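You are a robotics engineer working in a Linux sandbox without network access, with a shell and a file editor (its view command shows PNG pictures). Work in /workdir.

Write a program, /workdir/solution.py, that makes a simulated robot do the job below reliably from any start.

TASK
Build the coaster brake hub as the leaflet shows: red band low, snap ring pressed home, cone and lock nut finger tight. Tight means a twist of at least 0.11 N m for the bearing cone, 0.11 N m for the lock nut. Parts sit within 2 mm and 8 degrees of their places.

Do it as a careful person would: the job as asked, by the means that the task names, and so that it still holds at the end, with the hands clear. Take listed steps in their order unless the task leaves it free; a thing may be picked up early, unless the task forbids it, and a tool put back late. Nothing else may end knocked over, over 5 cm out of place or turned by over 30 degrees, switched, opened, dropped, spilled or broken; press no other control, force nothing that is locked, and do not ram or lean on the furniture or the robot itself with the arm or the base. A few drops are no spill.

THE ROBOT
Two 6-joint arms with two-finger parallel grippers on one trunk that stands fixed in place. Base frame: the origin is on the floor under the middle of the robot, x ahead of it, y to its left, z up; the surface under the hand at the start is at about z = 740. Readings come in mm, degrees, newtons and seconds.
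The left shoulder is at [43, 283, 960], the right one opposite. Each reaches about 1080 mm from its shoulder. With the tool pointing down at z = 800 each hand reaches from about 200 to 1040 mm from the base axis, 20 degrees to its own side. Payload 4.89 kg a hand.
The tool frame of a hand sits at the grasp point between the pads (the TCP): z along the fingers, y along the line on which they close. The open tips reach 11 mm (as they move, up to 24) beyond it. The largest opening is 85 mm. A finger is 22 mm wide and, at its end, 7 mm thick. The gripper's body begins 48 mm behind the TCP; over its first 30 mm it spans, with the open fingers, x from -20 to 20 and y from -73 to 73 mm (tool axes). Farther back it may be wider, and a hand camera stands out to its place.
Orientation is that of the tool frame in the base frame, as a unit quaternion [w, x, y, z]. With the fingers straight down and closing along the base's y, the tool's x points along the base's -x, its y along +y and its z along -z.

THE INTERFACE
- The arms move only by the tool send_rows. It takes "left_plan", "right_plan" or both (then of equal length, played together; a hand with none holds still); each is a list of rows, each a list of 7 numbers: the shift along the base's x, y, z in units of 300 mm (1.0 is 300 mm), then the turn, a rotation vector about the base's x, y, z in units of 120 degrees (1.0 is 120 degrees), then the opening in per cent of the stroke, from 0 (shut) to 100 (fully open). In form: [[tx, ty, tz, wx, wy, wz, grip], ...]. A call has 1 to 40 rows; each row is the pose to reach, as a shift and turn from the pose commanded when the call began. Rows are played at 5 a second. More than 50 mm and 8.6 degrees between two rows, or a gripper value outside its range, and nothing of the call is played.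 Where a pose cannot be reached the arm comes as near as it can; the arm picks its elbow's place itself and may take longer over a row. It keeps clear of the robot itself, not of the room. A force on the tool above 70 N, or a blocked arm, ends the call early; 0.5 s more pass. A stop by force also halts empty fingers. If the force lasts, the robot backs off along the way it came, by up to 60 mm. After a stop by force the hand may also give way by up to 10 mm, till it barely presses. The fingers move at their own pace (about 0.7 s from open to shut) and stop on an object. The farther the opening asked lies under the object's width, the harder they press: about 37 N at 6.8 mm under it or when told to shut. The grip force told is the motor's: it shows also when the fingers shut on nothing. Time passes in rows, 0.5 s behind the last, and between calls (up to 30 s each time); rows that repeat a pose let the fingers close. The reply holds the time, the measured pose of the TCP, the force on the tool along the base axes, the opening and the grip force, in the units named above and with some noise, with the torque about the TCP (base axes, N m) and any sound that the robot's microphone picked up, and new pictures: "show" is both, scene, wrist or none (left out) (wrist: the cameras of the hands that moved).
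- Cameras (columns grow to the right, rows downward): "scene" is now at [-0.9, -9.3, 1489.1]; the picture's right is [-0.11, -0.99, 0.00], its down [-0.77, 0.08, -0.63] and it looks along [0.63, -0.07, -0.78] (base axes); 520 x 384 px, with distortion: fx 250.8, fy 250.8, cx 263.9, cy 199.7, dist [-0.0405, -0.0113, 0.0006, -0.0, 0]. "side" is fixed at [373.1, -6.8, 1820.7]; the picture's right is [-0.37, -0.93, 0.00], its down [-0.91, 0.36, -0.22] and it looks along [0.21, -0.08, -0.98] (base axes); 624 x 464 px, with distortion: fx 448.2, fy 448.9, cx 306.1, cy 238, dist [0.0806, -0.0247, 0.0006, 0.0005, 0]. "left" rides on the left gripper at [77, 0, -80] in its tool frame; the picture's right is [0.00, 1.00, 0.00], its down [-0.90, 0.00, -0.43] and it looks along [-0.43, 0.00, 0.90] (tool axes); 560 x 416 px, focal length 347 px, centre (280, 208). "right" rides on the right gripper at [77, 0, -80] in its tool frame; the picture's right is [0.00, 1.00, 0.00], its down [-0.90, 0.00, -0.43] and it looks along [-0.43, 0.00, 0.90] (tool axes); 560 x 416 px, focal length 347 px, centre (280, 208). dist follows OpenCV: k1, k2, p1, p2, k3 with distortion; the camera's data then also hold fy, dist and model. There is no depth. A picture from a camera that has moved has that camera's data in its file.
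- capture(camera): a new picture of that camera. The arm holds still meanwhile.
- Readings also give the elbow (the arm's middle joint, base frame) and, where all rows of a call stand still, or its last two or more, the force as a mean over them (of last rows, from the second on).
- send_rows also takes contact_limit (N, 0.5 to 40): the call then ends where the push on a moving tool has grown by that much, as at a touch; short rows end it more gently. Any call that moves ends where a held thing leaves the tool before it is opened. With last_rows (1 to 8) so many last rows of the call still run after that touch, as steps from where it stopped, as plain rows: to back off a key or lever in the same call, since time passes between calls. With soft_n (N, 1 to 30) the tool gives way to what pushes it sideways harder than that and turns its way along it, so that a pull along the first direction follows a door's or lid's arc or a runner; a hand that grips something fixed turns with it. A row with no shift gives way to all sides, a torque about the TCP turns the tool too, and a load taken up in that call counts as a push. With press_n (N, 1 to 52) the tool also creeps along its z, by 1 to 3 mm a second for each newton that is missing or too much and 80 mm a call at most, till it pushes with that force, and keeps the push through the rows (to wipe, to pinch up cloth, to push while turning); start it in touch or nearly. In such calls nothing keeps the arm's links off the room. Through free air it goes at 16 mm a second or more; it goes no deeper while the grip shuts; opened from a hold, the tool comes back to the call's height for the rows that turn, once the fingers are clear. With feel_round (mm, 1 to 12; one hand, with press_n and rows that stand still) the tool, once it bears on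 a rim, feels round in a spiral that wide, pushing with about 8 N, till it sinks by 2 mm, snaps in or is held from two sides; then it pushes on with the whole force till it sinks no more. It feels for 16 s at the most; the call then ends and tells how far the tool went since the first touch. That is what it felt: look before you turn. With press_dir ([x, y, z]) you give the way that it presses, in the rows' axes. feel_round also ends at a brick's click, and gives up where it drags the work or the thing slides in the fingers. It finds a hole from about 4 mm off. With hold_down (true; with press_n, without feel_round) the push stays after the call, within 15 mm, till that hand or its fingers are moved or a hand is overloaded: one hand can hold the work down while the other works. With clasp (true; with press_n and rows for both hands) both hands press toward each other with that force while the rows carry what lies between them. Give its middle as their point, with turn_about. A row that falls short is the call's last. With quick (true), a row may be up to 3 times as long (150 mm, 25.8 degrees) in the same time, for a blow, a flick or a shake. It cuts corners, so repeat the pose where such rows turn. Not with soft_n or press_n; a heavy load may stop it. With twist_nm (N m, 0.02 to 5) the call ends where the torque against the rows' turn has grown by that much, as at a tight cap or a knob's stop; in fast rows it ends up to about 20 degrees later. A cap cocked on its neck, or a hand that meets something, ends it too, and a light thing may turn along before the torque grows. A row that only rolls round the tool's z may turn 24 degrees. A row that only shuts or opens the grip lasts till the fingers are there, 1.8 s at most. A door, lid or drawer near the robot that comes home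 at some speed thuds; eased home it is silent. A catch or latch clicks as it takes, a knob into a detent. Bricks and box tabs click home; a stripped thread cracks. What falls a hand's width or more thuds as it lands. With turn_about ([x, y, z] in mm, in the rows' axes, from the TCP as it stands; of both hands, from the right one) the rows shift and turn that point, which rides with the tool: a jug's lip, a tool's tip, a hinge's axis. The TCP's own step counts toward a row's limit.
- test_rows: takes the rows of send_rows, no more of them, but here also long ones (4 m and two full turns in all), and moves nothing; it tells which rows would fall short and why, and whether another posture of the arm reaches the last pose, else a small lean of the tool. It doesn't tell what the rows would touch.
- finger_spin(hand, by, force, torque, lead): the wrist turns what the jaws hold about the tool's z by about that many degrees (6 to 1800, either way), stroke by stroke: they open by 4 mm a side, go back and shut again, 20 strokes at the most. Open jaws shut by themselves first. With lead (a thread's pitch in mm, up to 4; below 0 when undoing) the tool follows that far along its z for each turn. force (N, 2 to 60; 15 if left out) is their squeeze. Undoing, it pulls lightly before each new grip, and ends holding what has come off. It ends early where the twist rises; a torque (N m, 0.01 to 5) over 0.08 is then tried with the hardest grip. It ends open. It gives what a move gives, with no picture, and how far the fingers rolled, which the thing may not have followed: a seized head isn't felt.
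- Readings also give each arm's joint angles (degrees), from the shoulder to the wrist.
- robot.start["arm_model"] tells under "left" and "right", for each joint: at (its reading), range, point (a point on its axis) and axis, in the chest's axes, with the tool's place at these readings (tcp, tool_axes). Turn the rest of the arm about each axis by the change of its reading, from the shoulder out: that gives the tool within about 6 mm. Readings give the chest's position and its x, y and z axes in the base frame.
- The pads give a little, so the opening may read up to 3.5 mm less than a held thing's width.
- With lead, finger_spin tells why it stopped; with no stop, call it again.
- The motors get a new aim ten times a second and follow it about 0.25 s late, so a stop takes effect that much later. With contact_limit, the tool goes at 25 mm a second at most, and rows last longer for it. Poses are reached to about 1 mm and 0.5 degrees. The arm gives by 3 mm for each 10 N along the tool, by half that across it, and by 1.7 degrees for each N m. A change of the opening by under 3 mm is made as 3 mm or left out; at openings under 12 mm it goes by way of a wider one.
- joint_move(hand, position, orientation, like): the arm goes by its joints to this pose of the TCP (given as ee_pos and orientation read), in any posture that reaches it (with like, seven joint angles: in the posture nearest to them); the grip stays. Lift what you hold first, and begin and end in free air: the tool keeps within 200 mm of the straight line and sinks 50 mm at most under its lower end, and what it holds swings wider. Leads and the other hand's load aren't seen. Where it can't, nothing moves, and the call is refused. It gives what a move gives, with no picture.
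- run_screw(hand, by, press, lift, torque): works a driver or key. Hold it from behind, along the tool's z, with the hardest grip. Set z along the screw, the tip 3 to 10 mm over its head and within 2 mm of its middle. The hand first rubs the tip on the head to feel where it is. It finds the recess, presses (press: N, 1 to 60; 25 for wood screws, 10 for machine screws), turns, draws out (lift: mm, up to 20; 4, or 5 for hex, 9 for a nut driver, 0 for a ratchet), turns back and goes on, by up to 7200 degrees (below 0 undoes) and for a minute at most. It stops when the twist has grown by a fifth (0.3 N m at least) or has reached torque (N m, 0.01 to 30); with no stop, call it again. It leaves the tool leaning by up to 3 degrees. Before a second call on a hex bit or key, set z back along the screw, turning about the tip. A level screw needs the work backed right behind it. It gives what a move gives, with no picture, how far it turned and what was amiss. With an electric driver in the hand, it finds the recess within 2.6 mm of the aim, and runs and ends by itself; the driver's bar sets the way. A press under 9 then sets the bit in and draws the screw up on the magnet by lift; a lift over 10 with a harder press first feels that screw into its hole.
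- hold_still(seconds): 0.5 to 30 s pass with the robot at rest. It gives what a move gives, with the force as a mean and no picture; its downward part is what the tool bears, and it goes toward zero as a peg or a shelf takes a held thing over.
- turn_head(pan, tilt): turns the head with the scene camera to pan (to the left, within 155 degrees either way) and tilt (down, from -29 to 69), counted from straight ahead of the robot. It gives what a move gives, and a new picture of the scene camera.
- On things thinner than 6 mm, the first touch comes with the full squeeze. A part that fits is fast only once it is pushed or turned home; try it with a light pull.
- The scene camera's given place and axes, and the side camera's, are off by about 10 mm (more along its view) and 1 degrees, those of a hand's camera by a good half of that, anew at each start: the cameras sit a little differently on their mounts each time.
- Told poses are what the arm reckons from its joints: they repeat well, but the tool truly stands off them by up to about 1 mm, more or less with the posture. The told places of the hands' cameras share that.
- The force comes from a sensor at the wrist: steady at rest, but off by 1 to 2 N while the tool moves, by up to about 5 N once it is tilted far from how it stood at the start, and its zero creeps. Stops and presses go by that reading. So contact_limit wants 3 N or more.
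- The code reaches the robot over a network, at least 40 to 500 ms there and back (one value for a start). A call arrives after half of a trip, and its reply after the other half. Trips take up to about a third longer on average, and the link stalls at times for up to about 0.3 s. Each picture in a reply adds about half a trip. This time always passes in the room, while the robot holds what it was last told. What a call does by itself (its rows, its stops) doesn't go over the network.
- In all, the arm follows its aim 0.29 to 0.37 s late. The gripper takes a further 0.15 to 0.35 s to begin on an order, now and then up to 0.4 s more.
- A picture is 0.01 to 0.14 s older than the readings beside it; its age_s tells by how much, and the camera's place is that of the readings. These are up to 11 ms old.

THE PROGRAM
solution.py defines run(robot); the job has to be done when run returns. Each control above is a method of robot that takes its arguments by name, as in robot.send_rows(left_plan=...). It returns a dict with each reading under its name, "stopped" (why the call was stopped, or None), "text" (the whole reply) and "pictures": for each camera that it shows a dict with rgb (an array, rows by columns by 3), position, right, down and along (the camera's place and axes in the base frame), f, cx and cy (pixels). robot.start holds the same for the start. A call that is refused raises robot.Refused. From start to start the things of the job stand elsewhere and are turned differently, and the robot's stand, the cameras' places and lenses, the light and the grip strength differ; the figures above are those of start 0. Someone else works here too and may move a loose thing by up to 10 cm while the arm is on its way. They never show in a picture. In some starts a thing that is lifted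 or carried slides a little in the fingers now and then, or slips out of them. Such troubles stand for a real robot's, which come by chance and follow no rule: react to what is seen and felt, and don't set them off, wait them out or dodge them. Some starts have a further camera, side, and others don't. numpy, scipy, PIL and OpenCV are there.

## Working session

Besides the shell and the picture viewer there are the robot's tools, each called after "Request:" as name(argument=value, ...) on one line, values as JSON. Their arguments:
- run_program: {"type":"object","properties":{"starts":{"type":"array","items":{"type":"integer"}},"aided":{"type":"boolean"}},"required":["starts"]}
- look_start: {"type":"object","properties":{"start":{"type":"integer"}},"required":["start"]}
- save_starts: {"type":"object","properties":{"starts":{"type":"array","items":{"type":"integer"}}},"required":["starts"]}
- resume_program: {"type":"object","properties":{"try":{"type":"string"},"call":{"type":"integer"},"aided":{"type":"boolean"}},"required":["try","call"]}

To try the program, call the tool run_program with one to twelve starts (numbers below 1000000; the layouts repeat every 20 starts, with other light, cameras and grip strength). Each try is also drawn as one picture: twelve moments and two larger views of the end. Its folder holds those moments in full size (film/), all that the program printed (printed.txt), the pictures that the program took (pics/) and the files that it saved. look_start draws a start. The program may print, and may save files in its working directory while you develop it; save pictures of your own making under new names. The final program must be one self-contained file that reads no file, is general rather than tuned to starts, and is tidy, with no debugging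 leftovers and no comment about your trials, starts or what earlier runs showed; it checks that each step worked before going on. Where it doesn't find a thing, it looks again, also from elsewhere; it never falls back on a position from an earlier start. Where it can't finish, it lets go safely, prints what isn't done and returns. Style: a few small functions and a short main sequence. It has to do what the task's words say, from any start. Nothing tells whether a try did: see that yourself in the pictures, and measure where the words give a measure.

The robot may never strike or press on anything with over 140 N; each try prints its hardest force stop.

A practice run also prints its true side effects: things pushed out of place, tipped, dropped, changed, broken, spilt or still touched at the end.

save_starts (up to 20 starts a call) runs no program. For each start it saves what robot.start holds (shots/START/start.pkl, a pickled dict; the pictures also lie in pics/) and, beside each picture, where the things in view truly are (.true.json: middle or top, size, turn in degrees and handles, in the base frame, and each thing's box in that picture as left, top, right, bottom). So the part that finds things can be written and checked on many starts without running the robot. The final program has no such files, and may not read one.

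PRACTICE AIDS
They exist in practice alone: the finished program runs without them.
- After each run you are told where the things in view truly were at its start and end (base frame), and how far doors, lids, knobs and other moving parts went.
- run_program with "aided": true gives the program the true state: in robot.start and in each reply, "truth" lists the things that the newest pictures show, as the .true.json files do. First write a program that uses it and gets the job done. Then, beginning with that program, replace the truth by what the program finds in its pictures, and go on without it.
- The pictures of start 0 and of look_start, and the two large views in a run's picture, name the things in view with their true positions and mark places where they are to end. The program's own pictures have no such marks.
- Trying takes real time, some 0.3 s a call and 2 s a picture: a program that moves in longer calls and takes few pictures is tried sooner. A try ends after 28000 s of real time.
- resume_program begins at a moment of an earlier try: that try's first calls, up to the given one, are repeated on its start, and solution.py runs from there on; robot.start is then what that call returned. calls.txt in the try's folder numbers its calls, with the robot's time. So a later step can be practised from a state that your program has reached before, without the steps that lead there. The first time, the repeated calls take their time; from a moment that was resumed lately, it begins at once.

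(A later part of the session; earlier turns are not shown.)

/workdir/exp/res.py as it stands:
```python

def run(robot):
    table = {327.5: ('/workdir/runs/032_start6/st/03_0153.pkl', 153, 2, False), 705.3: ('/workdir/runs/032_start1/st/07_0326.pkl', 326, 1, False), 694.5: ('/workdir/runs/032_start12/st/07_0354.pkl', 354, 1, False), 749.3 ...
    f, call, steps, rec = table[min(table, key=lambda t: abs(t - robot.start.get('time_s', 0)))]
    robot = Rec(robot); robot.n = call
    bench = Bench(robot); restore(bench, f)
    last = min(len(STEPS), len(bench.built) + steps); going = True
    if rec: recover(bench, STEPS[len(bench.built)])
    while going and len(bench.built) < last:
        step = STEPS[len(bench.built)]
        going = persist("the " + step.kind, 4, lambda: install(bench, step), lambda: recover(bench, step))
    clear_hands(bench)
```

```bash
cd /workdir; cat src/f_plan.py src/g_bench.py
```

```text
# ---------------------------------------------------------------- grasps

PITCHES = np.array([14, 28, 42, 52, 64, 77, 90, 135])

# A tool pose in a part's frame; the width between the pads, and the widest that the part is above them.
Grasp = collections.namedtuple("Grasp", "T width span pitch merit")
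# How an arm is to carry a part: the grasp, the part's pose in the tool frame, and its poses at the start and the goal.
Way = collections.namedtuple("Way", "arm grasp held start goal")


@functools.lru_cache(None)
def grasps(kind):
    """The grasps in which only the pads meet the part, the firmest first."""
    found, shape = [], SHAPES[kind]
    for (rank, grip), pitch, side in itertools.product(enumerate(GRIPS[kind]), np.r_[0, PITCHES, -PITCHES], (0, 4, -4, 7.5, -7.5)):
        width, low, high, x, frame = grip
        tip, hand, points = tip_reach(width), hand_balls(width + 3), apply(inv(frame), shape.points)
        span = 2 * points[points[:, 2] > high + 0.1, 1].max(initial=width / 2)
        for z, yaw in itertools.product({high - 1.5, (low + high) / 2 if high - low > 7 else high - 1.5}, (0, 180) if x else (0,)):
            firmest = 0
            for depth in (1.5, 2.5, 3.5, 5, 7, 10, 14):
                T = hand_pose((x, 0, z), yaw, pitch) @ pose((side, 0, depth - tip))
                line = apply(inv(T), np.linspace((x, 0, low), (x, 0, high), 40))
                margin = np.minimum(11 - abs(line[:, 0]), tip - line[:, 2])
                covered = np.mean(margin > 0.8) * (high - low)
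                firm = min(covered / min(high - low, 12), 1) + min(margin.max(), 4.5) / 4.5
                enough = covered > 1.9 and margin.max() > min(high - low, 3.4) - 0.9 and firm > firmest + 0.03
                if enough and (shape.distance(apply(frame @ T, hand[:, :3])) - hand[:, 3]).min() > 0.7:
                    merit = firm - abs(pitch) / 45 - 0.3 * (pitch > 0) - 0.005 * depth - 0.4 * rank
                    found.append(Grasp(frame @ T, width, span, pitch, merit))
                    firmest = firm
    return sorted(found, key=lambda grasp: -grasp.merit)


def rate(arm, poses, bodies, width, span, enough):
    """Up to 2 for tool poses with enough room, for the fingers to open and on the way up, and with an easy posture.
    Less for those that have not worked, and far below zero for impossible ones."""
    skew = abs(poses[:, 2, 1])
    room = np.where((skew < min(skew.min() + 0.03, 0.3)) & (poses[:, 2, 2] < -0.15), float(enough), 0)
    for height, opening in ((0, span + 2 * enough), (0.6, width), (15, span + 2 * enough), (45, span + 2 * enough)):
        fine = room > 0.3
        if not fine.any():
            return np.full(len(poses), -99.0)
        room[fine] = np.minimum(room[fine], arm.room(pose(height * Z) @ poses[fine], bodies, opening, limit=enough))
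    leeway, roll, _ = arm.posture(poses)
    leeway = np.minimum(leeway, arm.posture(pose(70 * Z) @ poses)[0])
    ease = np.interp(leeway, (-10, 10, 30), (-1.5, 0.67, 1)) - abs(roll) / 500 - np.maximum(-arm.sign * poses[:, 1, 3], 0) / 800
    for T in arm.tried:
        ease -= 1.2 * ((np.linalg.norm((poses - T)[:, :3, 3], axis=1) < 30) & (np.linalg.norm(rotvec(poses @ inv(T)), axis=1) < 18))
    level = np.maximum(angle(poses[:, :3, 2], -Z) - 48, 0) / 15
    return np.where(room > 0.3, room / enough + ease - level - 8 * skew, -99)


def plan(arms, part, goals, bodies, steepest=180):
    """The best way to carry the part to one of the goals, or None."""
    spins = np.array([turn(a * Z) for a in SPINS.get(part.kind, np.arange(0, 360, 15))])
    start = part.T @ turn(heading(part.T[2, :2]) * Z) if part.kind not in SPINS and abs(part.T[2, 2]) < 0.999 else part.T
    best, top = None, -50
    for grasp in [grasp for grasp in grasps(part.kind) if abs(grasp.pitch) < steepest]:
        if grasp.merit + 4 < top + 0.15:
            break
        for arm in arms:
            at_start = grasp.merit + rate(arm, start @ spins @ grasp.T, bodies, grasp.width, grasp.span, 4.5)
            for k in np.argsort(-at_start)[:2]:
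                if at_start[k] + 2 > top:
                    merit = at_start[k] + rate(arm, np.array(goals) @ spins[k] @ grasp.T, bodies, grasp.width, grasp.span, 1.5)
                    if merit.max() > top:
                        top, best = merit.max(), Way(arm, grasp, inv(spins[k] @ grasp.T), start, goals[merit.argmax()])
    return best


def shifts_into_open(part, bodies):
    """The level shifts of a part that nothing is in the way of, those first that leave it with the most even ground around it."""
    points, found = apply(part.T, part.shape.points[::2]) + 2 * Z, []
    around = part.middle + np.array([(*polar(part.shape.radius + more, a), 0) for more in (0, 10, 20, 35) for a in range(0, 360, 20)])
    for length, way in itertools.product((25, 45, 65), range(0, 360, 20)):
        shift = np.r_[polar(length, way), 0]
        gaps = clearance(points + np.linspace(0, 1, 12)[:, None, None] * shift, np.zeros(len(points)), bodies, 1)
        if gaps.min() > gaps[0] - 0.6:
            probes = ground(around + shift, bodies)
            even = probes[:, 2] == ground(part.middle + shift, bodies)[2]
            free = [clearance(probes[:, None] + height * Z, np.zeros(1), bodies, 3) > 2 for height in (4, 15, 32)]
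            found.append((np.mean(even & np.all(free, 0)) - length / 600, shift))
    return [shift for _, shift in sorted(found, key=lambda item: -item[0])]


def plan_drag(arms, part, bodies):
    """An arm, a tool pose with the shut finger tips on top of the part, and a shift that draws it into the open; or None."""
    points = apply(part.T, part.shape.points)
    tops = points[points[:, 2] > points[:, 2].max() - 0.8]
    tops = [top for top in (tops.mean(0), *tops[::len(tops) // 8 + 1]) if part.distance(top[None])[0] < 3]
    tools = np.array([hand_pose(top, yaw, pitch) @ pose((-9 * np.sign(pitch), 0, -tip_reach(0)))
                      for top in tops for yaw in range(0, 360, 30) for pitch in (0, -28, 28)])
    off = (tools[:, :3, 3] + tip_reach(0) * tools[:, :3, 2] - part.middle) * [1, 1, 0]
    for shift in shifts_into_open(part, bodies):
        aside = np.linalg.norm(np.cross(off, unit(shift)), axis=1) / 15 + angle(tools[:, :3, 2], -Z) / 40
        merits = np.array([np.min([rate(arm, pose(s * shift) @ tools, bodies, 0, 0, 3) for s in np.linspace(0, 1, 5)], 0) - aside for arm in arms])
        if merits.max() > -50:
            return arms[merits.max(1).argmax()], tools[merits.max(0).argmax()], shift
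    return None


# ---------------------------------------------------------------- looking and fetching

# Hand poses from which an arm sees its side of the table: x, y, yaw (both mirrored for the right arm) and pitch.
OVERVIEW = [(440, 430, 0, -10), (420, 120, 0, -12), (590, 50, 20, -12), (600, 230, 85, -5), (560, 300, -30, 20),
            (600, 330, -90, 0), (640, 490, -15, -15), (800, 420, 10, -15), (790, 230, -50, -5), (740, 80, 15, -8)]
AXLE_TOP = TABLE + SHAPES["fixture"].high[2]


def view_pose(target, distance, yaw, pitch):
    """The hand pose that has the target a little above the middle of its picture."""
    T = hand_pose((0, 0, 0), yaw, pitch)
    camera = T @ CAMERA @ turn(4 * X)
    return shifted(T, target - distance * camera[:3, 2] - camera[:3, 3])


def at_rest(kind, T):
    """How a part ends up that is let go in a pose: one that leans stands up, and a shoe on its side rolls onto its back."""
    if abs(T[2, 2]) > 0.9:
        return turn(rotvec(swing(T[:3, 2], T[2, 2] * Z)), T[:3, 3]) @ T
    roll = rotvec(swing(T[:3, 0], -Z)) * (kind == "brake shoe")
    return shifted(turn(roll, T[:3, 3]) @ T, np.cross(np.radians(roll), SHAPES[kind].high[0] * Z))


class Bench:
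    """The two arms, and what is known about the things in front of them."""

    def __init__(self, robot):
        self.arms = [Arm(robot, side) for side in ("left", "right")]
        self.furniture, self.loose, self.built = [], [], []
        self.fixture = self.table = None

    def bodies(self, but=None):
        return [body for body in self.furniture + self.loose + self.built if body is not but]

    def park(self, but=None):
        for arm in self.arms:
            home = hand_pose((380, 560 * arm.sign, 1100), 0)
            if arm is not but and np.linalg.norm(arm.aim - home) > 5:
                arm.travel(home, self.bodies())

    def overview(self, arm):
        """Pictures of the arm's side of the table, from another height than the last time."""
        self.park(but=arm)
        views, height = [], next(arm.heights)
        for x, y, yaw, pitch in OVERVIEW:
            goal = hand_pose((x, y * arm.sign, height), yaw * arm.sign, pitch)
            if arm.room([goal], self.bodies())[0] > 10:
                arm.travel(goal, self.bodies())
                if arm.opening < 85:
                    arm.grip(85)
                views.append(arm.photo())
        return views

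    def look(self, arm, target, count=2, distance=190, pitches=(-25, -10, 5)):
        """Pictures of a place from directions that differ, with nothing in between."""
        self.park(but=arm)
        bodies, views = self.bodies(), []
        poses = [view_pose(target, distance + back, yaw, pitch) for back in (0, 35, 80) for pitch in pitches for yaw in range(-120, 121, 30)]
        gaps = np.minimum(arm.room(poses, bodies), arm.room(poses, bodies, 70))
        poses = [T for T, gap in zip(poses, gaps) if gap > 10 and T[2, 3] > 850]
        eyes = np.array([(T @ CAMERA)[:3, 3] for T in poses]).reshape(-1, 3)
        around = target + np.c_[polar(12, np.arange(0, 360, 60)), np.zeros(6)]
        others = [body for body in bodies if body.distance(target[None])[0] > 12]
        hidden = np.array([sum(body.hides(around, eye).mean() for body in others) for eye in eyes])
        for _ in range(count):
            spread = np.min([angle(eyes - target, view.eye - target) for view in views], 0) if views else -angle(eyes - target, Z) / 2
            effort = np.array([np.linalg.norm(rotvec(T @ inv(arm.aim))) for T in poses])
            merit = 1.5 * np.minimum(spread, 30) - effort / 6 - np.linalg.norm(eyes - target, axis=1) / 4 - 60 * hidden
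            goal = next((poses[k] for k in np.argsort(-merit)[:8] if arm.route(poses[k], bodies)), None)
            if goal is None:
                raise Failed("the %s arm finds no place to look from" % arm.side)
            arm.travel(goal, bodies)
            views.append(arm.photo())
        return views

    def survey(self):
        """Calibrates the cameras, finds everything, and brings both arms to agree on where the axle is."""
        views = []
        for arm in self.arms:
            views.append(self.overview(arm))
            calibrate(arm, views[-1])
        self.table = find_table(views[0] + views[1])
        self.furniture, self.loose = find_furniture(views[0] + views[1], self.table), []
        self.fixture = self.furniture[2]
        self.take_stock(views[0] + views[1])
        for arm, far in zip(self.arms[::-1], views[::-1]):
            near = self.look(arm, self.fixture.T[:3, 3] + 80 * Z, 5, 170, (-20, 0, 20))
            calibrate(arm, far + near)
            seen = Body("fixture", self.fixture.T)
            if fit(seen, near, freedom([3, 3, 3], [0, 0, 1]), self.loose) < 0.25:
                raise Failed("the axle is not to be seen clearly")
            off = (self.fixture.T - seen.T)[:3, 3] * [1, 1, 0]
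            arm.bias, arm.aim, arm.T = arm.bias + off, shifted(arm.aim, off), shifted(arm.T, off)
            note(arm.side, 0, arm.mount); note('  fixture', seen.T[:3, 3], 'bias', arm.bias)  #dev

    def lacking(self):
        """The kinds of the parts that are neither built in nor known to lie somewhere, the largest first."""
        kinds = [step.kind for step in STEPS[len(self.built):]]
        for part in self.loose:
            kinds.remove(part.kind)
        return sorted(kinds, key=lambda kind: -SHAPES[kind].radius)

    def take_stock(self, views):
        """Finds the parts that are not built in yet: where they were last seen, on their seats, or anywhere."""
        self.loose = [part for part in self.loose if not missing(part, views, self.bodies(but=part))]
        for board in self.furniture[:2]:
            for kind, seat, _ in SEATS[board.kind]:
                part = Body(kind, board.T @ pose(seat))
                if kind in self.lacking() and evidence(part, views, self.bodies())[1] > 0.25:
                    self.loose.append(part)
                note('  seat', kind, np.array(evidence(part, views, self.bodies(but=part))))  #dev
        for kind in self.lacking():
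            part, merit = search(kind, views, self.bodies(), self.table)[0]
            if merit > 0.9:
                self.loose.append(part)
            note('  found', kind, '%.2f' % merit, *((part.middle, 'tilt %.0f' % angle(part.T[:3, 2], Z)) if part else ()))  #dev

    def look_closer(self, kind, views):
        """Goes to see the places where the views may show a part that has not been found."""
        for part, merit in search(kind, views, self.bodies(), self.table)[:3]:
            if merit > 0.3 and kind in self.lacking():
                seen, merit = recognise(kind, self.look(self.nearer_arm(part.middle), part.middle, 3), part.middle, self.bodies(), 14)
                note('  closer %.2f' % merit, part.middle, seen and seen.middle)  #dev
                if merit > 0.85:
                    self.loose.append(seen)

    def on_axle(self, part):
        return np.linalg.norm((part.middle - self.fixture.T[:3, 3])[:2]) < 18

    def lose(self, part):
        self.loose.remove(part)
        raise Failed("the %s is no longer where it was" % part.kind)

    def nearer_arm(self, point):
        return self.arms[0] if point[1] > 30 else self.arms[1]

    def inspect(self, part):
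        """Takes a close look at a part and its neighbours."""
        views = self.look(self.nearer_arm(part.middle), part.middle)
        found, merit = recognise(part.kind, views, part.middle, self.bodies(but=part), guess=part.T)
        found and note('  inspect %.2f' % merit, found.middle, found.middle - part.middle, 'tilt %.1f' % angle(found.T[:3, 2], Z), 'yaw %.0f' % heading(found.T[:3, 0]), ['%.2f/%d' % (m, angle(b.T[:3, 2], Z)) for b, m in found.alts[1:5]])  #dev
        if merit < 0.85:
            self.lose(part)
        part.T = found.T
        if part.kind == "hub sprocket":
            fit_spin(part, views, self.bodies(but=part), SPINS[part.kind])
        for other in self.loose:
            if other is not part and np.linalg.norm(other.middle - part.middle) < 130 and missing(other, views, self.bodies(but=other)):
                self.lose(other)

    def free_spots(self, kind, near, least_x=370):
        """Places to put a part down: its free pedestals, or else places on the table or a board with much room around them."""
        spots = [apply(self.furniture[0].T, seat) for name, seat, _ in SEATS["ring board"] if name == kind]
        spots = [spot for spot in spots if all(part.distance(spot[None])[0] > 40 for part in self.loose)]
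        if spots:
            return spots
        spots = ground(GRID[::13, ::13][(self.table[::13, ::13] > 70)], self.furniture)
        spots = spots[(spots[:, 0] > least_x) & (spots[:, 0] < 780) & (abs(spots[:, 1]) < 480)]
        rims = spots[:, None] + np.c_[polar(40, np.arange(0, 360, 30)), np.zeros(12)]
        spots = spots[(ground(rims, self.furniture)[..., 2] == spots[:, 2:]).all(1)]
        board = self.furniture[1]
        room = np.min([body.distance(spots) for body in self.bodies(but=board)]
                      + [peg.distance(apply(inv(board.T), spots)) for peg in board.shape.layers[1:]], 0)
        merit, chosen = np.where(room > 35, np.minimum(room, 110) - np.linalg.norm(spots - near, axis=1) / 10, -999), []
        while len(chosen) < 4 and merit.max() > -999:
            chosen.append(spots[merit.argmax()])
            merit[np.linalg.norm(spots - chosen[-1], axis=1) < 90] = -999
        return chosen

    def placings(self, part, turns, least_x=370):
        """The poses in which a part, turned in one of the given ways, bears on a free spot."""
        return [shifted(T, spot - apply(T, part.shape.middle) * [1, 1, 0] - apply(T, part.shape.points)[:, 2].min() * Z)
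                for spot in self.free_spots(part.kind, part.middle, least_x) for T in turns]

    def way_to_stand(self, part):
        """A way to stand a part up on a free spot or, failing that, to lay it down there so that this can be done next; or None."""
        spins = [turn(a * Z) for a in ((0, 180) if part.kind == "brake shoe" else range(0, 360, 15))]
        yaws = [turn(a * Z) for a in range(0, 360, 30)]
        lying = [turn(-heading(part.T[:3, 2]) * Z) @ pose(axes=part.T[:3, :3])] if part.T[2, 2] < 0.7 else []
        if part.kind == "brake shoe" and part.T[2, 0] > 0.5:
            lying = [turn(a * Z) @ turn(90 * Y) @ turn(roll * Z) for a in (0, 90, 180, 270) for roll in (-76, 76, -52, 52)]
        elif part.T[2, 2] < -0.5:
            lying = [turn(90 * Y) @ spin for spin in spins]
        for goals in (self.placings(part, yaws), self.placings(part, [yaw @ turn(13 * Y) @ spin for yaw in yaws for spin in spins]),
                      self.placings(part, [yaw @ T for yaw in yaws[5:8] for T in lying], 520)):
            way = goals and plan(self.arms, part, goals, self.bodies(but=part))
            if way:
                return way
        return None

    def drag(self, part):
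        """Draws a part into the open with the shut finger tips, pressing lightly on its top."""
        found = plan_drag(self.arms, part, self.bodies(but=part))
        if not found:
            raise Failed("the %s can be neither gripped nor moved" % part.kind)
        arm, tool, shift = found
        note('  drag', arm.side, tool[:3, 3], 'tilt %.0f yaw %.0f' % (angle(tool[:3, 2], -Z), heading(-tool[:3, 0])), shift)  #dev
        self.park(but=arm)
        arm.grip(0)
        arm.tried.append(tool)
        arm.travel(shifted(tool, 30 * Z), self.bodies())
        if arm.sink(tool[2, 3] + 5) > 2:
            raise Failed("the fingers meet something above the %s" % part.kind)
        arm.sink(max(tool[2, 3] - 5, tool[2, 3] - 2 * (part.middle[2] - part.lowest) + 0.5), 0.7, 4)
        start = arm.T
        arm.line(shifted(arm.aim, shift), 3, press_n=4, press_dir=[0, 0, -1])
        note('  dragged', (arm.T - start)[:3, 3], arm.reply['stopped'])  #dev
        part.T = shifted(part.T, (arm.T - start)[:3, 3] * [1, 1, 0])
        arm.rise(40)

    def pick(self, part, way):
        arm, grasp, others = way.arm, way.grasp, self.bodies(but=part)
        note('  plan', arm.side, 'pitch', grasp.pitch, 'width', grasp.width, 'held', way.held[:3, 3], 'yaws %.0f %.0f' % (heading(-(way.start @ inv(way.held))[:3, 0]), heading(-(way.goal @ inv(way.held))[:3, 0])), 'tilts %.0f %.0f' % tuple(angle((T @ inv(way.held))[:3, 2], -Z) for T in (way.start, way.goal)), way.goal[:3, 3])  #dev
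        self.park(but=arm)
        arm.grip(grasp.span + 9)
        arm.overhang, part.T = grasp.span - grasp.width, way.start
        arm.tried += [way.start @ inv(way.held), way.goal @ inv(way.held)]
        arm.travel(shifted(part.T @ inv(way.held), 40 * Z), self.bodies())
        view = arm.photo()
        if missing(part, [view], others):
            self.lose(part)
        fit(part, [view], freedom([0.7, 0.7, 0], [0, 0, 1]), others, (5, 3, 2, 1.5))
        note('  hover', np.array(part.last), (part.T - way.start)[:3, 3])  #dev
        goal = part.T @ inv(way.held)
        arm.go(shifted(goal, 25 * Z))
        if arm.sink(goal[2, 3] + 3) > 1.5 or arm.sink(goal[2, 3] - 0.2, 0.8, 5) > 1.7:
            raise Failed("the fingers meet something beside the %s" % part.kind)
        at = arm.T
        arm.grip(grasp.width - 8)
        note('  grip', arm.width, (at - goal)[:3, 3], arm.force)  #dev
        if abs(arm.width - grasp.width) > 3.5:
            raise Failed("the %s is not between the fingers" % part.kind)
        arm.held = Body(part.kind, inv(at) @ part.T)
        arm.held.T = shifted(arm.held.T, (way.held - arm.held.T)[1, 3] * Y)
        self.loose.remove(part)
        self.lift(arm, 40)

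    def lift(self, arm, least):
        """Raises the held part straight up, and right off the axle if it is on that."""
        part = Body(arm.held.kind, arm.aim @ arm.held.T)
        by = max(AXLE_TOP + 12 - part.lowest, least) if self.on_axle(part) else least
        arm.check(arm.line(shifted(arm.aim, by * Z), 5, contact_limit=25))

    def see_held(self, arm):
        """Measures how the part sits between the fingers now: as it was taken, unless it has clearly slid."""
        view = arm.photo()
        axes, start = view.tool[:3, :3], view.tool @ arm.held.T
        pivot, best = apply(view.tool, (tip_reach(arm.width) - 4) * Z), Body(arm.held.kind, start)
        top = fit(best, [view], freedom([1, 1, 0.15], [0.5, 0.5, 0.5]), (), (5, 3, 2, 1.5)) + 0.17
        first = top - 0.17; alt = 0  #dev
        for x, z, lean in itertools.product((0, -3, 3), (0, 3, 6), (0, -9, 9)):
            part = Body(arm.held.kind, pose(axes @ [x, 0, z]) @ turn(lean * axes[:, 1], pivot) @ start)
            share = fit(part, [view], freedom([1, 0.5, 1], [0.3, 2, 0.3], axes))
            alt = max(alt, share)  #dev
            if share > top:
                top, best = share, part
        note('  in hand %.2f (slid %.2f)' % (first, alt), (best.T - start)[:3, 3] @ axes, rotvec(best.T @ inv(start)) @ axes, 'width', arm.width, 'SLID' * int(alt > first + 0.17), true_held(arm, view, best))  #dev
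        arm.held.T = inv(view.tool) @ best.T

    def let_go(self, arm):
        """Opens the fingers and draws them up."""
        arm.held = None
        arm.grip(arm.width + arm.overhang + 8)
        arm.rise(15, 4)
        arm.rise(25)

    def set_down(self, arm, goal):
        arm.travel(shifted(goal @ inv(arm.held.T), 25 * Z), self.bodies())
        self.see_held(arm)
        tool = goal @ inv(arm.held.T)
        arm.go(shifted(tool, 6 * Z), 10)
        arm.sink(tool[2, 3] - 2, 1, 4)
        self.loose.append(Body(arm.held.kind, at_rest(arm.held.kind, goal)))
        self.let_go(arm)

    def put_aside(self, arm):
        """Lifts the held part clear and puts it on a free spot, the way up that it is held."""
        self.lift(arm, 5)
        part = Body(arm.held.kind, arm.aim @ arm.held.T)
        goals = np.array(self.placings(part, [turn(a * Z) @ pose(axes=part.T[:3, :3]) for a in range(0, 360, 30)]))
        if not len(goals):
            raise Failed("there is no room to put the %s down" % part.kind)
        tools = pose(2 * Z) @ goals @ inv(arm.held.T)
        merits = rate(arm, tools, self.bodies(), arm.width, arm.width + arm.overhang, 2)
        self.set_down(arm, goals[next((k for k in np.argsort(-merits)[:8] if arm.route(shifted(tools[k], 23 * Z), self.bodies())), 0)])

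    def fetch(self, kind, goals):
        """Takes up a part of that kind so that it can go to one of the goals, freeing it or standing it up first if need be."""
        for _ in range(7):
            parts = [part for part in self.loose if part.kind == kind]
            if not parts:
                raise Failed("no %s is to be seen" % kind)
            part = max(parts, key=lambda part: part.T[2, 2] + 3 * self.on_axle(part))
            if not self.on_axle(part):
                self.inspect(part)
            way = plan(self.arms, part, goals, self.bodies(but=part), 45) if part.T[2, 2] > 0.9 else None
            if way:
                self.pick(part, way)
                return way
            way = self.way_to_stand(part)
            if way:
                self.pick(part, way)
                self.set_down(way.arm, way.goal)
                del way.arm.tried[-2:]
            elif self.on_axle(part):
                raise Failed("the %s cannot be taken off the axle" % kind)
            else:
                self.drag(part)
        raise Failed("the %s does not stay upright" % kind)
```

```bash
cd /workdir; cat src/h_job.py; cat t14.py; cat t25.py; cat tr.sh; cat res.py; cat build.py
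```

```text
# ---------------------------------------------------------------- building

def over_axle(bench, arm, goal, outward=0.0):
    """Carries the part over the axle and measures it. Returns the tool pose that has it upright at the goal."""
    arm.travel(shifted(goal @ inv(arm.held.T), (AXLE_TOP + 12 - goal[2, 3]) * Z + outward * goal[:3, 0]), bench.bodies())
    bench.see_held(arm)
    tool = goal @ inv(arm.held.T)
    if arm.room([shifted(tool, 1.5 * Z)], bench.bodies(), arm.width)[0] < 0:
        raise Failed("the %s has slid too far in the fingers" % arm.held.kind)
    return tool


def sink_in(arm, tool, height):
    """Lowers the held part to a height, feeling for the way in wherever it is held up."""
    for spin in (0, 3.5, -3.5, 0):
        if arm.sink(height) < 3:
            return
        arm.wiggle(turn(spin * Z, (tool @ arm.held.T)[:3, 3]) @ tool)
    if arm.sink(height) > 3:
        raise Failed("the %s does not go down" % arm.held.kind)


def slide_on(bench, arm, step, goal):
    """For a part that the fingers follow down the axle; it is lined up again where its tight fit begins."""
    tool = over_axle(bench, arm, goal)
    arm.go(shifted(tool, (AXLE_TOP + 4 - goal[2, 3]) * Z), 10)
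    for height in (step.mouth, -1) if step.mouth else (-1,):
        arm.settle(tool)
        sink_in(arm, tool, tool[2, 3] + height)


def drop_in(bench, arm, step, goal):
    """For a ring that the fingers cannot follow to its seat: it is let go just inside the fit."""
    tool = over_axle(bench, arm, goal)
    arm.go(shifted(tool, (AXLE_TOP + 4 - goal[2, 3]) * Z), 10)
    sink_in(arm, tool, tool[2, 3] + step.mouth)
    arm.settle(tool)
    if arm.sink(tool[2, 3] - 0.7, 0.7, 4) > 1.1:
        arm.wiggle(tool)


def lay_on(bench, arm, step, goal):
    """A shoe goes down beside the brake cone, then in against it."""
    outward = goal[:3, 0]
    tool = over_axle(bench, arm, goal, 6)
    arm.go(shifted(tool, 6 * outward + 25 * Z), 20)
    arm.go(shifted(tool, 2 * outward + 14 * Z), 4)
    arm.settle(shifted(tool, 2 * outward))
    arm.sink(tool[2, 3] + 2)
    arm.line(shifted(arm.aim, -4 * outward), 0.7, contact_limit=4)
    note('   in', bool(arm.reply['stopped']), (arm.T - tool)[:3, 3], arm.force)  #dev
    if abs(arm.sink(tool[2, 3] - 2, 0.7, 5) - 2) > 2:
        raise Failed("the %s does not sit down" % step.kind)


def close_shoes(bench):
    """Nudges the two shoes together, without squeezing them, so that the shell can pass over them."""
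    middle, width = bench.fixture.T @ pose((0, 0, 57)), 2 * SHAPES["brake shoe"].high[0]
    poses = np.array([middle @ hand_pose((0, 0, 0), yaw, pitch) @ pose((-4 * np.sign(pitch), 0, 5 - tip_reach(width)))
                      for pitch in (28, -28, 40, -40) for yaw in (0, 180, 15, 195, -15, 165)])
    order = np.arange(len(poses))
    merits = [rate(arm, poses, bench.bodies(), width + 5, width + 5, 3) - order // 12 - (order % 6 > 1) / 2 for arm in bench.arms]
    arm, tool = bench.arms[np.max(merits, 1).argmax()], poses[np.max(merits, 0).argmax()]
    note('  pinch', arm.side, np.max(merits), np.max(merits, 0).argmax())  #dev
    bench.park(but=arm)
    arm.grip(width + 13)
    arm.travel(shifted(tool, 30 * Z), bench.bodies())
    if arm.sink(tool[2, 3]) > 2:
        raise Failed("the fingers meet something beside the shoes")
    arm.settle(tool)
    arm.grip(width)
    note('  pinched', arm.width, arm.force, arm.reply[arm.side + '_grip_force'])  #dev
    arm.grip(width + 13)
    arm.rise(40)
    note('   after', [true_state(bench, part) for part in bench.built[-2:]])  #dev


def find_notches(bench):
    """Measures how the driver is turned, which the sprocket's tabs have to match."""
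    driver = next(part for part in bench.built if part.kind == "driver")
    views = bench.look(bench.nearer_arm(driver.middle), driver.middle + 20 * Z, 3, 150, (-20, -5, 10))
    fit_spin(driver, views, bench.bodies(but=driver), range(0, 120, 3))


def astride(bench, arm, part, height, width):
    """Brings the finger tips, pointing straight down, over the part. Returns the tool pose that has them at a height of it."""
    easy = -20 * arm.sign
    tool = hand_pose(part.T[:3, 3] + (height + tip_reach(width)) * Z, easy + wrap(heading(-arm.aim[:3, 0]) - easy, 60))
    if np.linalg.norm((arm.aim - tool)[:2, 3]) > 20:
        arm.travel(shifted(tool, (AXLE_TOP + 40 - tool[2, 3]) * Z), bench.bodies())
    arm.go(shifted(tool, max(arm.aim[2, 3] - tool[2, 3], 3) * Z), 10)
    return tool


def touch_top(bench, arm, part, width):
    """Sets the finger tips on top of the part. Returns the tool pose that they have there if the part is on its seat."""
    tool = astride(bench, arm, part, part.shape.high[2], width)
    arm.sink(tool[2, 3] + 10)
    arm.grip(width)
    arm.settle(tool)
    arm.sink(tool[2, 3] - 2.5, 0.45, 4)
    note('   top %.1f' % (arm.T - tool)[2, 3])  #dev
    return tool


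def tamp(bench, arm, part, width=None, slack=1.3):
    """Feels whether a ring lies as low as it should, and coaxes it down with the finger tips if not. Returns as touch_top."""
    tool = touch_top(bench, arm, part, width or 1.28 * part.shape.high[0])
    for _ in range(3):
        if arm.T[2, 3] > tool[2, 3] + slack and arm.wiggle(tool):
            arm.sink(tool[2, 3] - 2.5, 0.45, 4)
    if not -1.3 < arm.T[2, 3] - tool[2, 3] <= slack:
        raise Failed("the %s does not lie on its seat" % part.kind)
    return tool


def press_home(bench, arm, part):
    """Presses the snap ring down with the finger tips until it snaps."""
    tool = tamp(bench, arm, part, 36.5, 2.8)
    for force in (15, 30, 42, 52):
        arm.play([arm.aim] * 10, press_n=force)
        note('   press', force, (arm.T - tool)[:3, 3], arm.force, arm.width, 'heard' in arm.reply['text'])  #dev
        if "snap" in arm.reply["text"] or "click" in arm.reply["text"]:
            return
    arm.rise(20, 5)
    if (touch_top(bench, arm, part, 36.5) - arm.T)[2, 3] < -0.6:
        raise Failed("the snap ring does not snap")


def tighten(bench, arm, part):
    """Turns the part down its thread until two tries in a row meet the torque, and feels that it has reached its seat.
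    One that lies on its seat and still turns freely has the wrong end down."""
    width, tight, free = GRIPS[part.kind][0].width, 0, 0
    arm.grip(width + 12)
    while tight < 2 and free < 4:
        tool = astride(bench, arm, part, 3.2, width)
        if arm.sink(tool[2, 3], 2) > 2:
            raise Failed("the fingers meet something beside the %s" % part.kind)
        arm.settle(tool)
        reply = arm.spin(by=900, force=15, torque=0.2, lead=1.0)
        note('   spin', (arm.T - tool)[:3, 3], arm.width, reply['stopped'], [l for l in reply['text'].split('\n') if 'rolled' in l or 'heard' in l])  #dev
        if arm.width < width + 3:
            raise Failed("the %s is not between the fingers" % part.kind)
        tight, free = (tight + 1, free) if "torque asked" in str(reply["stopped"]) else (0, free + 1)
    arm.rise(16, 4)
    if abs((touch_top(bench, arm, part, 14) - arm.T)[2, 3]) > 1.4:
        raise Failed("the %s is not down on its seat" % part.kind)
    if not tight:
        part.reverse()
        bench.loose.append(part)
        raise Failed("the %s does not take the thread this way up" % part.kind)


class Step:
    """A part and the height of its seat over the table; how it is put on, how far above the seat it is let go, and how far
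    above that its tight fit begins; what has to be done first, and what then."""

    def __init__(self, kind, height, put=slide_on, above=0.0, mouth=0, first=None, then=None):
        self.kind, self.height, self.put, self.above, self.mouth, self.first, self.then = kind, height, put, above, mouth, first, then


STEPS = [
    Step("large dust cover", 34, mouth=13),
    Step("large ball ring", 38, mouth=9),
    Step("clutch spring", 56),
    Step("brake shoe", 45, lay_on),
    Step("brake shoe", 45, lay_on),
    Step("clutch cone", 67, mouth=7),
    Step("hub shell", 38.5, mouth=33, first=close_shoes),
    Step("large ball ring", 104, drop_in, 2.5, 5, then=tamp),
    Step("driver", 83.5),
    Step("small dust cover", 113, mouth=13),
    Step("hub sprocket", 116.3, mouth=10, first=find_notches),
    Step("snap ring", 119.5, drop_in, 2.3, 5, then=press_home),
    Step("small ball ring", 120.7, drop_in, 2.7, 4, then=tamp),
    Step("bearing cone", 126.5, above=5.5, then=tighten),
    Step("lock nut", 137.7, above=7.3, then=tighten),
]


def seats(bench, step):
    """The poses in which the part may end."""
    frame, yaws = bench.fixture.T, range(0, 360, 15)
    if step.kind == "brake shoe":
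        taken = [part.T[:3, 0] @ frame[:3, 1] for part in bench.built if part.kind == step.kind]
        yaws = [yaw for yaw in (90, -90) if all(yaw * side < 0 for side in taken)]
    if step.kind == "hub sprocket":
        driver = next(part for part in bench.built if part.kind == "driver")
        yaws = heading((inv(frame) @ driver.T)[:3, 0]) + np.array([0, 120, 240])
    return [frame @ pose(step.height * Z) @ turn(yaw * Z) for yaw in yaws]


def find_on_axle(bench, views, part):
    """Looks for the part on its seat and on the axle above it. Returns it as seen, or None."""
    others, trials = bench.bodies(but=part), []
    for lift, spin in itertools.product(np.arange(0, AXLE_TOP - part.T[2, 3], 4), PHASES.get(part.kind, [0])):
        if lift > 10 and max(trials[:3], key=lambda trial: trial[0])[0] > 0.45:
            break
        seen, free = Body(part.kind, shifted(part.T, lift * Z) @ turn(spin * Z)), 2 if lift else 0.7
        trials.append((fit(seen, views, freedom([1.5, 1.5, free], [2 * free, 2 * free, 4]), others) - 0.08 * bool(lift), seen))
    share, seen = max(trials, key=lambda trial: trial[0])
    note('  seated %.2f' % share, np.array([t[0] for t in trials[:5]]), seen.middle - part.middle, rotvec(seen.T @ inv(part.T)), true_state(bench, part))  #dev
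    alike = [body for body in others if METALS.get(body.kind) == METALS.get(part.kind)]
    note('    through %.2f' % shining_through(seen, views, others), np.array(evidence(seen, views, alike)))  #dev
    return seen if share - shining_through(seen, views, others) / 2 > 0.15 and not missing(seen, views, alike) else None


def near_seat(seen, seat, above=0.0):
    off = (seen.T - seat)[:3, 3]
    return np.hypot(*off[:2]) < 3 and -3 < off[2] < above + 3 and angle(seen.T[:3, 2], Z) < 7


def check_seated(bench, arm, part):
    """Looks whether the part is on its seat; in doubt, the other arm looks too."""
    bench.built.append(part)
    try:
        for arm in (arm, bench.arms[arm is bench.arms[0]]):
            seen = find_on_axle(bench, bench.look(arm, part.middle, 2, 160, (-5, 10, 25)), part)
            if seen and near_seat(seen, part.T):
                return
    finally:
        bench.built.pop()
    raise Failed("the %s is not on its seat" % part.kind)


def put_on(bench, step):
    """Puts the step's part on the axle, unless it is there already. Returns the arm to go on with, and the seat."""
    for part in filter(bench.on_axle, bench.loose):
        seat = min(seats(bench, step), key=lambda seat: np.linalg.norm(seat - part.T))
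        if part.kind == step.kind and near_seat(part, seat, step.above * (step.then is tighten)):
            bench.loose.remove(part)
            arm = bench.nearer_arm(part.middle)
            bench.park(but=arm)
            return arm, seat
    if step.first and not any(map(bench.on_axle, bench.loose)):
        step.first(bench)
    goals = [shifted(seat, step.above * Z) for seat in seats(bench, step)]
    way = bench.fetch(step.kind, goals)
    step.put(bench, way.arm, step, way.goal)
    bench.let_go(way.arm)
    return way.arm, shifted(way.goal, -step.above * Z)


def install(bench, step):
    """One try at a step. Its end is felt with the finger tips where they go on working, and looked at elsewhere."""
    dump(bench, '%02d' % len(bench.built)); note('STEP', len(bench.built), step.kind, 't=%.0f' % max(a.reply['time_s'] for a in bench.arms))  #dev
    arm, seat = put_on(bench, step)
    part = Body(step.kind, seat)
    if step.then:
        step.then(bench, arm, part)
        arm.rise(8, 5)
        arm.grip(arm.width + 8)
        arm.rise(40)
    else:
        check_seated(bench, arm, part)
    bench.built.append(part)
    for arm in bench.arms:
        arm.tried = []


def free_hands(bench):
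    """Puts down what a hand still holds, and lifts the hands."""
    for arm in bench.arms:
        arm.play([arm.aim] * 3)
        if arm.holds():
            bench.put_aside(arm)
        arm.held = None
        if arm.aim[2, 3] < 1000:
            arm.grip(arm.width + 6)
            arm.rise(45, 6)


def recover(bench, step):
    """Frees the hands and finds everything anew, also a part that has stayed on the axle."""
    free_hands(bench)
    bench.loose = [part for part in bench.loose if not bench.on_axle(part) or part.T[2, 2] < -0.9]
    column = Body("column", bench.fixture.T, Shape((step.height, AXLE_TOP - TABLE + 10, SHAPES[step.kind].high[0]), spacing=8))
    bench.furniture.append(column)
    try:
        far = bench.overview(bench.arms[0]) + bench.overview(bench.arms[1])
        bench.take_stock(far)
        if step.kind not in bench.lacking():
            return
        near = bench.look(bench.nearer_arm(column.middle), column.middle, 3, 190, (-5, 10, 25))
    finally:
        bench.furniture.pop()
    for seat in seats(bench, step)[:2 if step.kind == "brake shoe" else 1]:
        seen = step.kind in bench.lacking() and find_on_axle(bench, near, Body(step.kind, seat))
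        if seen:
            if seen.kind == "hub sprocket":
                fit_spin(seen, near, bench.bodies(), SPINS[seen.kind])
            bench.loose.append(seen)
    if step.kind in bench.lacking():
        bench.look_closer(step.kind, far + near)


def clear_hands(bench):
    free_hands(bench)
    bench.park()


def let_all_go(bench):
    """The last resort for a part that cannot be put aside: it is lowered until it bears on something, and let go there."""
    for arm in bench.arms:
        if arm.holds():
            arm.sink(TABLE + 15, 2, 5)
            bench.let_go(arm)


def persist(name, tries, job, repair):
    """Tries a job, with the repair before each further try, until it has worked. Returns whether it has."""
    for attempt in range(tries):
        try:
            if attempt:
                repair()
            job()
            return True
        except Failed as trouble:
            print("Trouble with %s: %s." % (name, trouble))
            note("TROUBLE", trouble)  #dev
    return False


def run(robot):
    robot = Rec(robot)  #dev
    bench = Bench(robot)
    going = persist("finding the things", 3, bench.survey, lambda: free_hands(bench))
    finish(bench, going)  #dev
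def finish(bench, going=True):  #dev
    while going and len(bench.built) < len(STEPS):
        step = STEPS[len(bench.built)]
        going = persist("the " + step.kind, 7, lambda: install(bench, step), lambda: recover(bench, step))
    persist("clearing the hands", 3, lambda: clear_hands(bench), lambda: let_all_go(bench))
    left = [step.kind for step in STEPS[len(bench.built):]]
    print("Not done: %s." % ", ".join(left) if left else "The hub is built.")
from t25 import *
for s in map(int,sys.argv[1:]):
    B=world(s); out=[]
    for step in STEPS:
        part=max([p for p in B.loose if p.kind==step.kind],key=lambda p:p.T[2,2]); t=time.time()
        if part.kind not in TWO_FACED and reversed_ends(part,None,B.furniture): part.reverse()
        txt,ok=chain(B,part,[shifted(x,step.above*Z) for x in seats(B,step)])
        out.append(txt+('(%.0fs)'%(time.time()-t) if time.time()-t>15 else '')+'####'*(not ok)); part.T=seats(B,step)[0]; B.loose.remove(part); B.built.append(part)
    print(s,' '.join(out),flush=True)
from off import *
import sys
class R0: start=pickle.load(open('shots/0/start.pkl','rb'))
def world(s):
    B=Bench(R0); W=[Body(*b) for b in pickle.load(open(f'/tmp/world{s}.pkl','rb'))]; B.furniture,B.loose,B.fixture=W[:4],W[4:],W[2]
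    f=f'/tmp/table{s}.npy'
    if not os.path.exists(f): np.save(f,find_table(survey(s)))
    B.table=np.load(f); return B
def upto(B,k):
    for step in STEPS[:k]:
        part=max([p for p in B.loose if p.kind==step.kind],key=lambda p:p.T[2,2]); part.T=seats(B,step)[0]; B.loose.remove(part); B.built.append(part)
def chain(B,part,goals):
    txt=''
    for k in range(7):
        way=plan(B.arms,part,goals,B.bodies(part),45) if part.T[2,2]>0.9 else None
        if way: return txt+'%s%d'%(way.arm.side[0],way.grasp.pitch),True
        way=B.way_to_stand(part)
        if not way:
            d=plan_drag(B.arms,part,B.bodies(part))
            if not d: return txt+'NO DRAG',False
            txt+='<drag %.0f tilt %d>'%(np.linalg.norm(d[2]),angle(d[1][:3,2],-Z)); z=ground(part.middle,B.furniture)[2]; part.T=shifted(part.T,d[2]); part.T=shifted(part.T,(ground(part.middle,B.furniture)[2]-z)*Z); continue
        g=way.goal; txt+='<%s%d w%d %d->%d tool %d/%d>'%(way.arm.side[0],way.grasp.pitch,way.grasp.width,angle(part.T[:3,2],Z),angle(g[:3,2],Z),*[angle((T@inv(way.held))[:3,2],-Z) for T in (way.start,g)])
        part.T=at_rest(part.kind,g)
    return txt+'LOOP',False
if __name__=='__main__':
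  for seed in eval(sys.argv[1]):
    rng=np.random.default_rng(seed); s=20+rng.integers(20); k=seed%15; B=world(s); upto(B,k); step=STEPS[k]
    part=max([p for p in B.loose if p.kind==step.kind],key=lambda p:p.T[2,2]); home=part.middle
    tilt=rng.choice([0,*LYING.get(part.kind,())]+[180]*(k>12))
    while True:
        T=turn(rng.uniform(0,360)*Z)@turn(tilt*Y)@turn((rng.choice([0,180]) if part.kind=='brake shoe' else 30)*Z)
        u=rng.uniform(0,1); c=home*(1-u)+B.fixture.T[:3,3]*u+rng.normal(0,45,3); c=ground(c,B.furniture)
        part.T=shifted(T,c-apply(T,part.shape.middle)*[1,1,0]-apply(T,part.shape.points)[:,2].min()*Z)
        P=apply(part.T,part.shape.points)
        if clearance(P[None]+0.8*Z,np.zeros(len(P)),B.bodies(part),1)[0]>0: break
    t=time.time(); txt,ok=chain(B,part,[shifted(x,step.above*Z) for x in seats(B,step)])
    print(seed,s,part.kind,tilt,'arch'*int(part.T[2,0]>0.5 and 'shoe' in part.kind),part.middle.round(),txt,'%.0fs'%(time.time()-t),'' if ok else '######',flush=True)
# tr.sh RUN [before] [which trouble no]
grep -v '  seat \|wiggle' runs/$1/notes.txt | grep -B${2:-12} -m${3:-1} TROUBLE | tail -n $((${2:-12}+1)) | cut -c1-${4:-150}
"""python3 res.py RUN:CALL[:STEPS[:r]] ... : solution.py that goes on from the last dump at or before these calls (r = begin with recover)"""
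import sys,glob,os
table={}
for spec in sys.argv[1:]:
    run,call,*more=spec.split(':'); call=int(call)
    f=max([f for f in glob.glob(f'/workdir/runs/{run}/st/*') if int(f[-8:-4])<=call],key=lambda f:int(f[-8:-4])); call=int(f[-8:-4])
    L=[l.split() for l in open(f'/workdir/runs/{run}/log.txt') if l.split()[0].isdigit() and int(l.split()[0])<=call and l.split()[2]!='None']
    table[float(L[-1][2])]=(f,call,int(more[0]) if more else 99,len(more)>1); print(run,'call',call,L[-1][2],f[-11:])
open('/workdir/exp/res.py','w').write(f'''
def run(robot):
    table = {table!r}
    f, call, steps, rec = table[min(table, key=lambda t: abs(t - robot.start.get('time_s', 0)))]
    robot = Rec(robot); robot.n = call
    bench = Bench(robot); restore(bench, f)
    last = min(len(STEPS), len(bench.built) + steps); going = True
    if rec: recover(bench, STEPS[len(bench.built)])
    while going and len(bench.built) < last:
        step = STEPS[len(bench.built)]
        going = persist("the " + step.kind, 4, lambda: install(bench, step), lambda: recover(bench, step))
    clear_hands(bench)
''')
os.system('cd /workdir && python3 build.py dev exp/res.py')
"""python3 build.py -> final (lines ending in #dev dropped); build.py dev [extra.py] -> with logging"""
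import sys,glob
src=''.join(open(f).read() for f in sorted(glob.glob('/workdir/src/*.py'))).rstrip()+'\n'
open('/workdir/core.py','w').write(src+open('/workdir/dev.py').read())
if len(sys.argv)>1: src+=open('/workdir/dev.py').read()+''.join(open(f).read() for f in sys.argv[2:])
else: src=''.join(l for l in src.splitlines(True) if not l.rstrip().endswith('#dev'))
open('/workdir/solution.py','w').write(src)
compile(src,'solution.py','exec')
```

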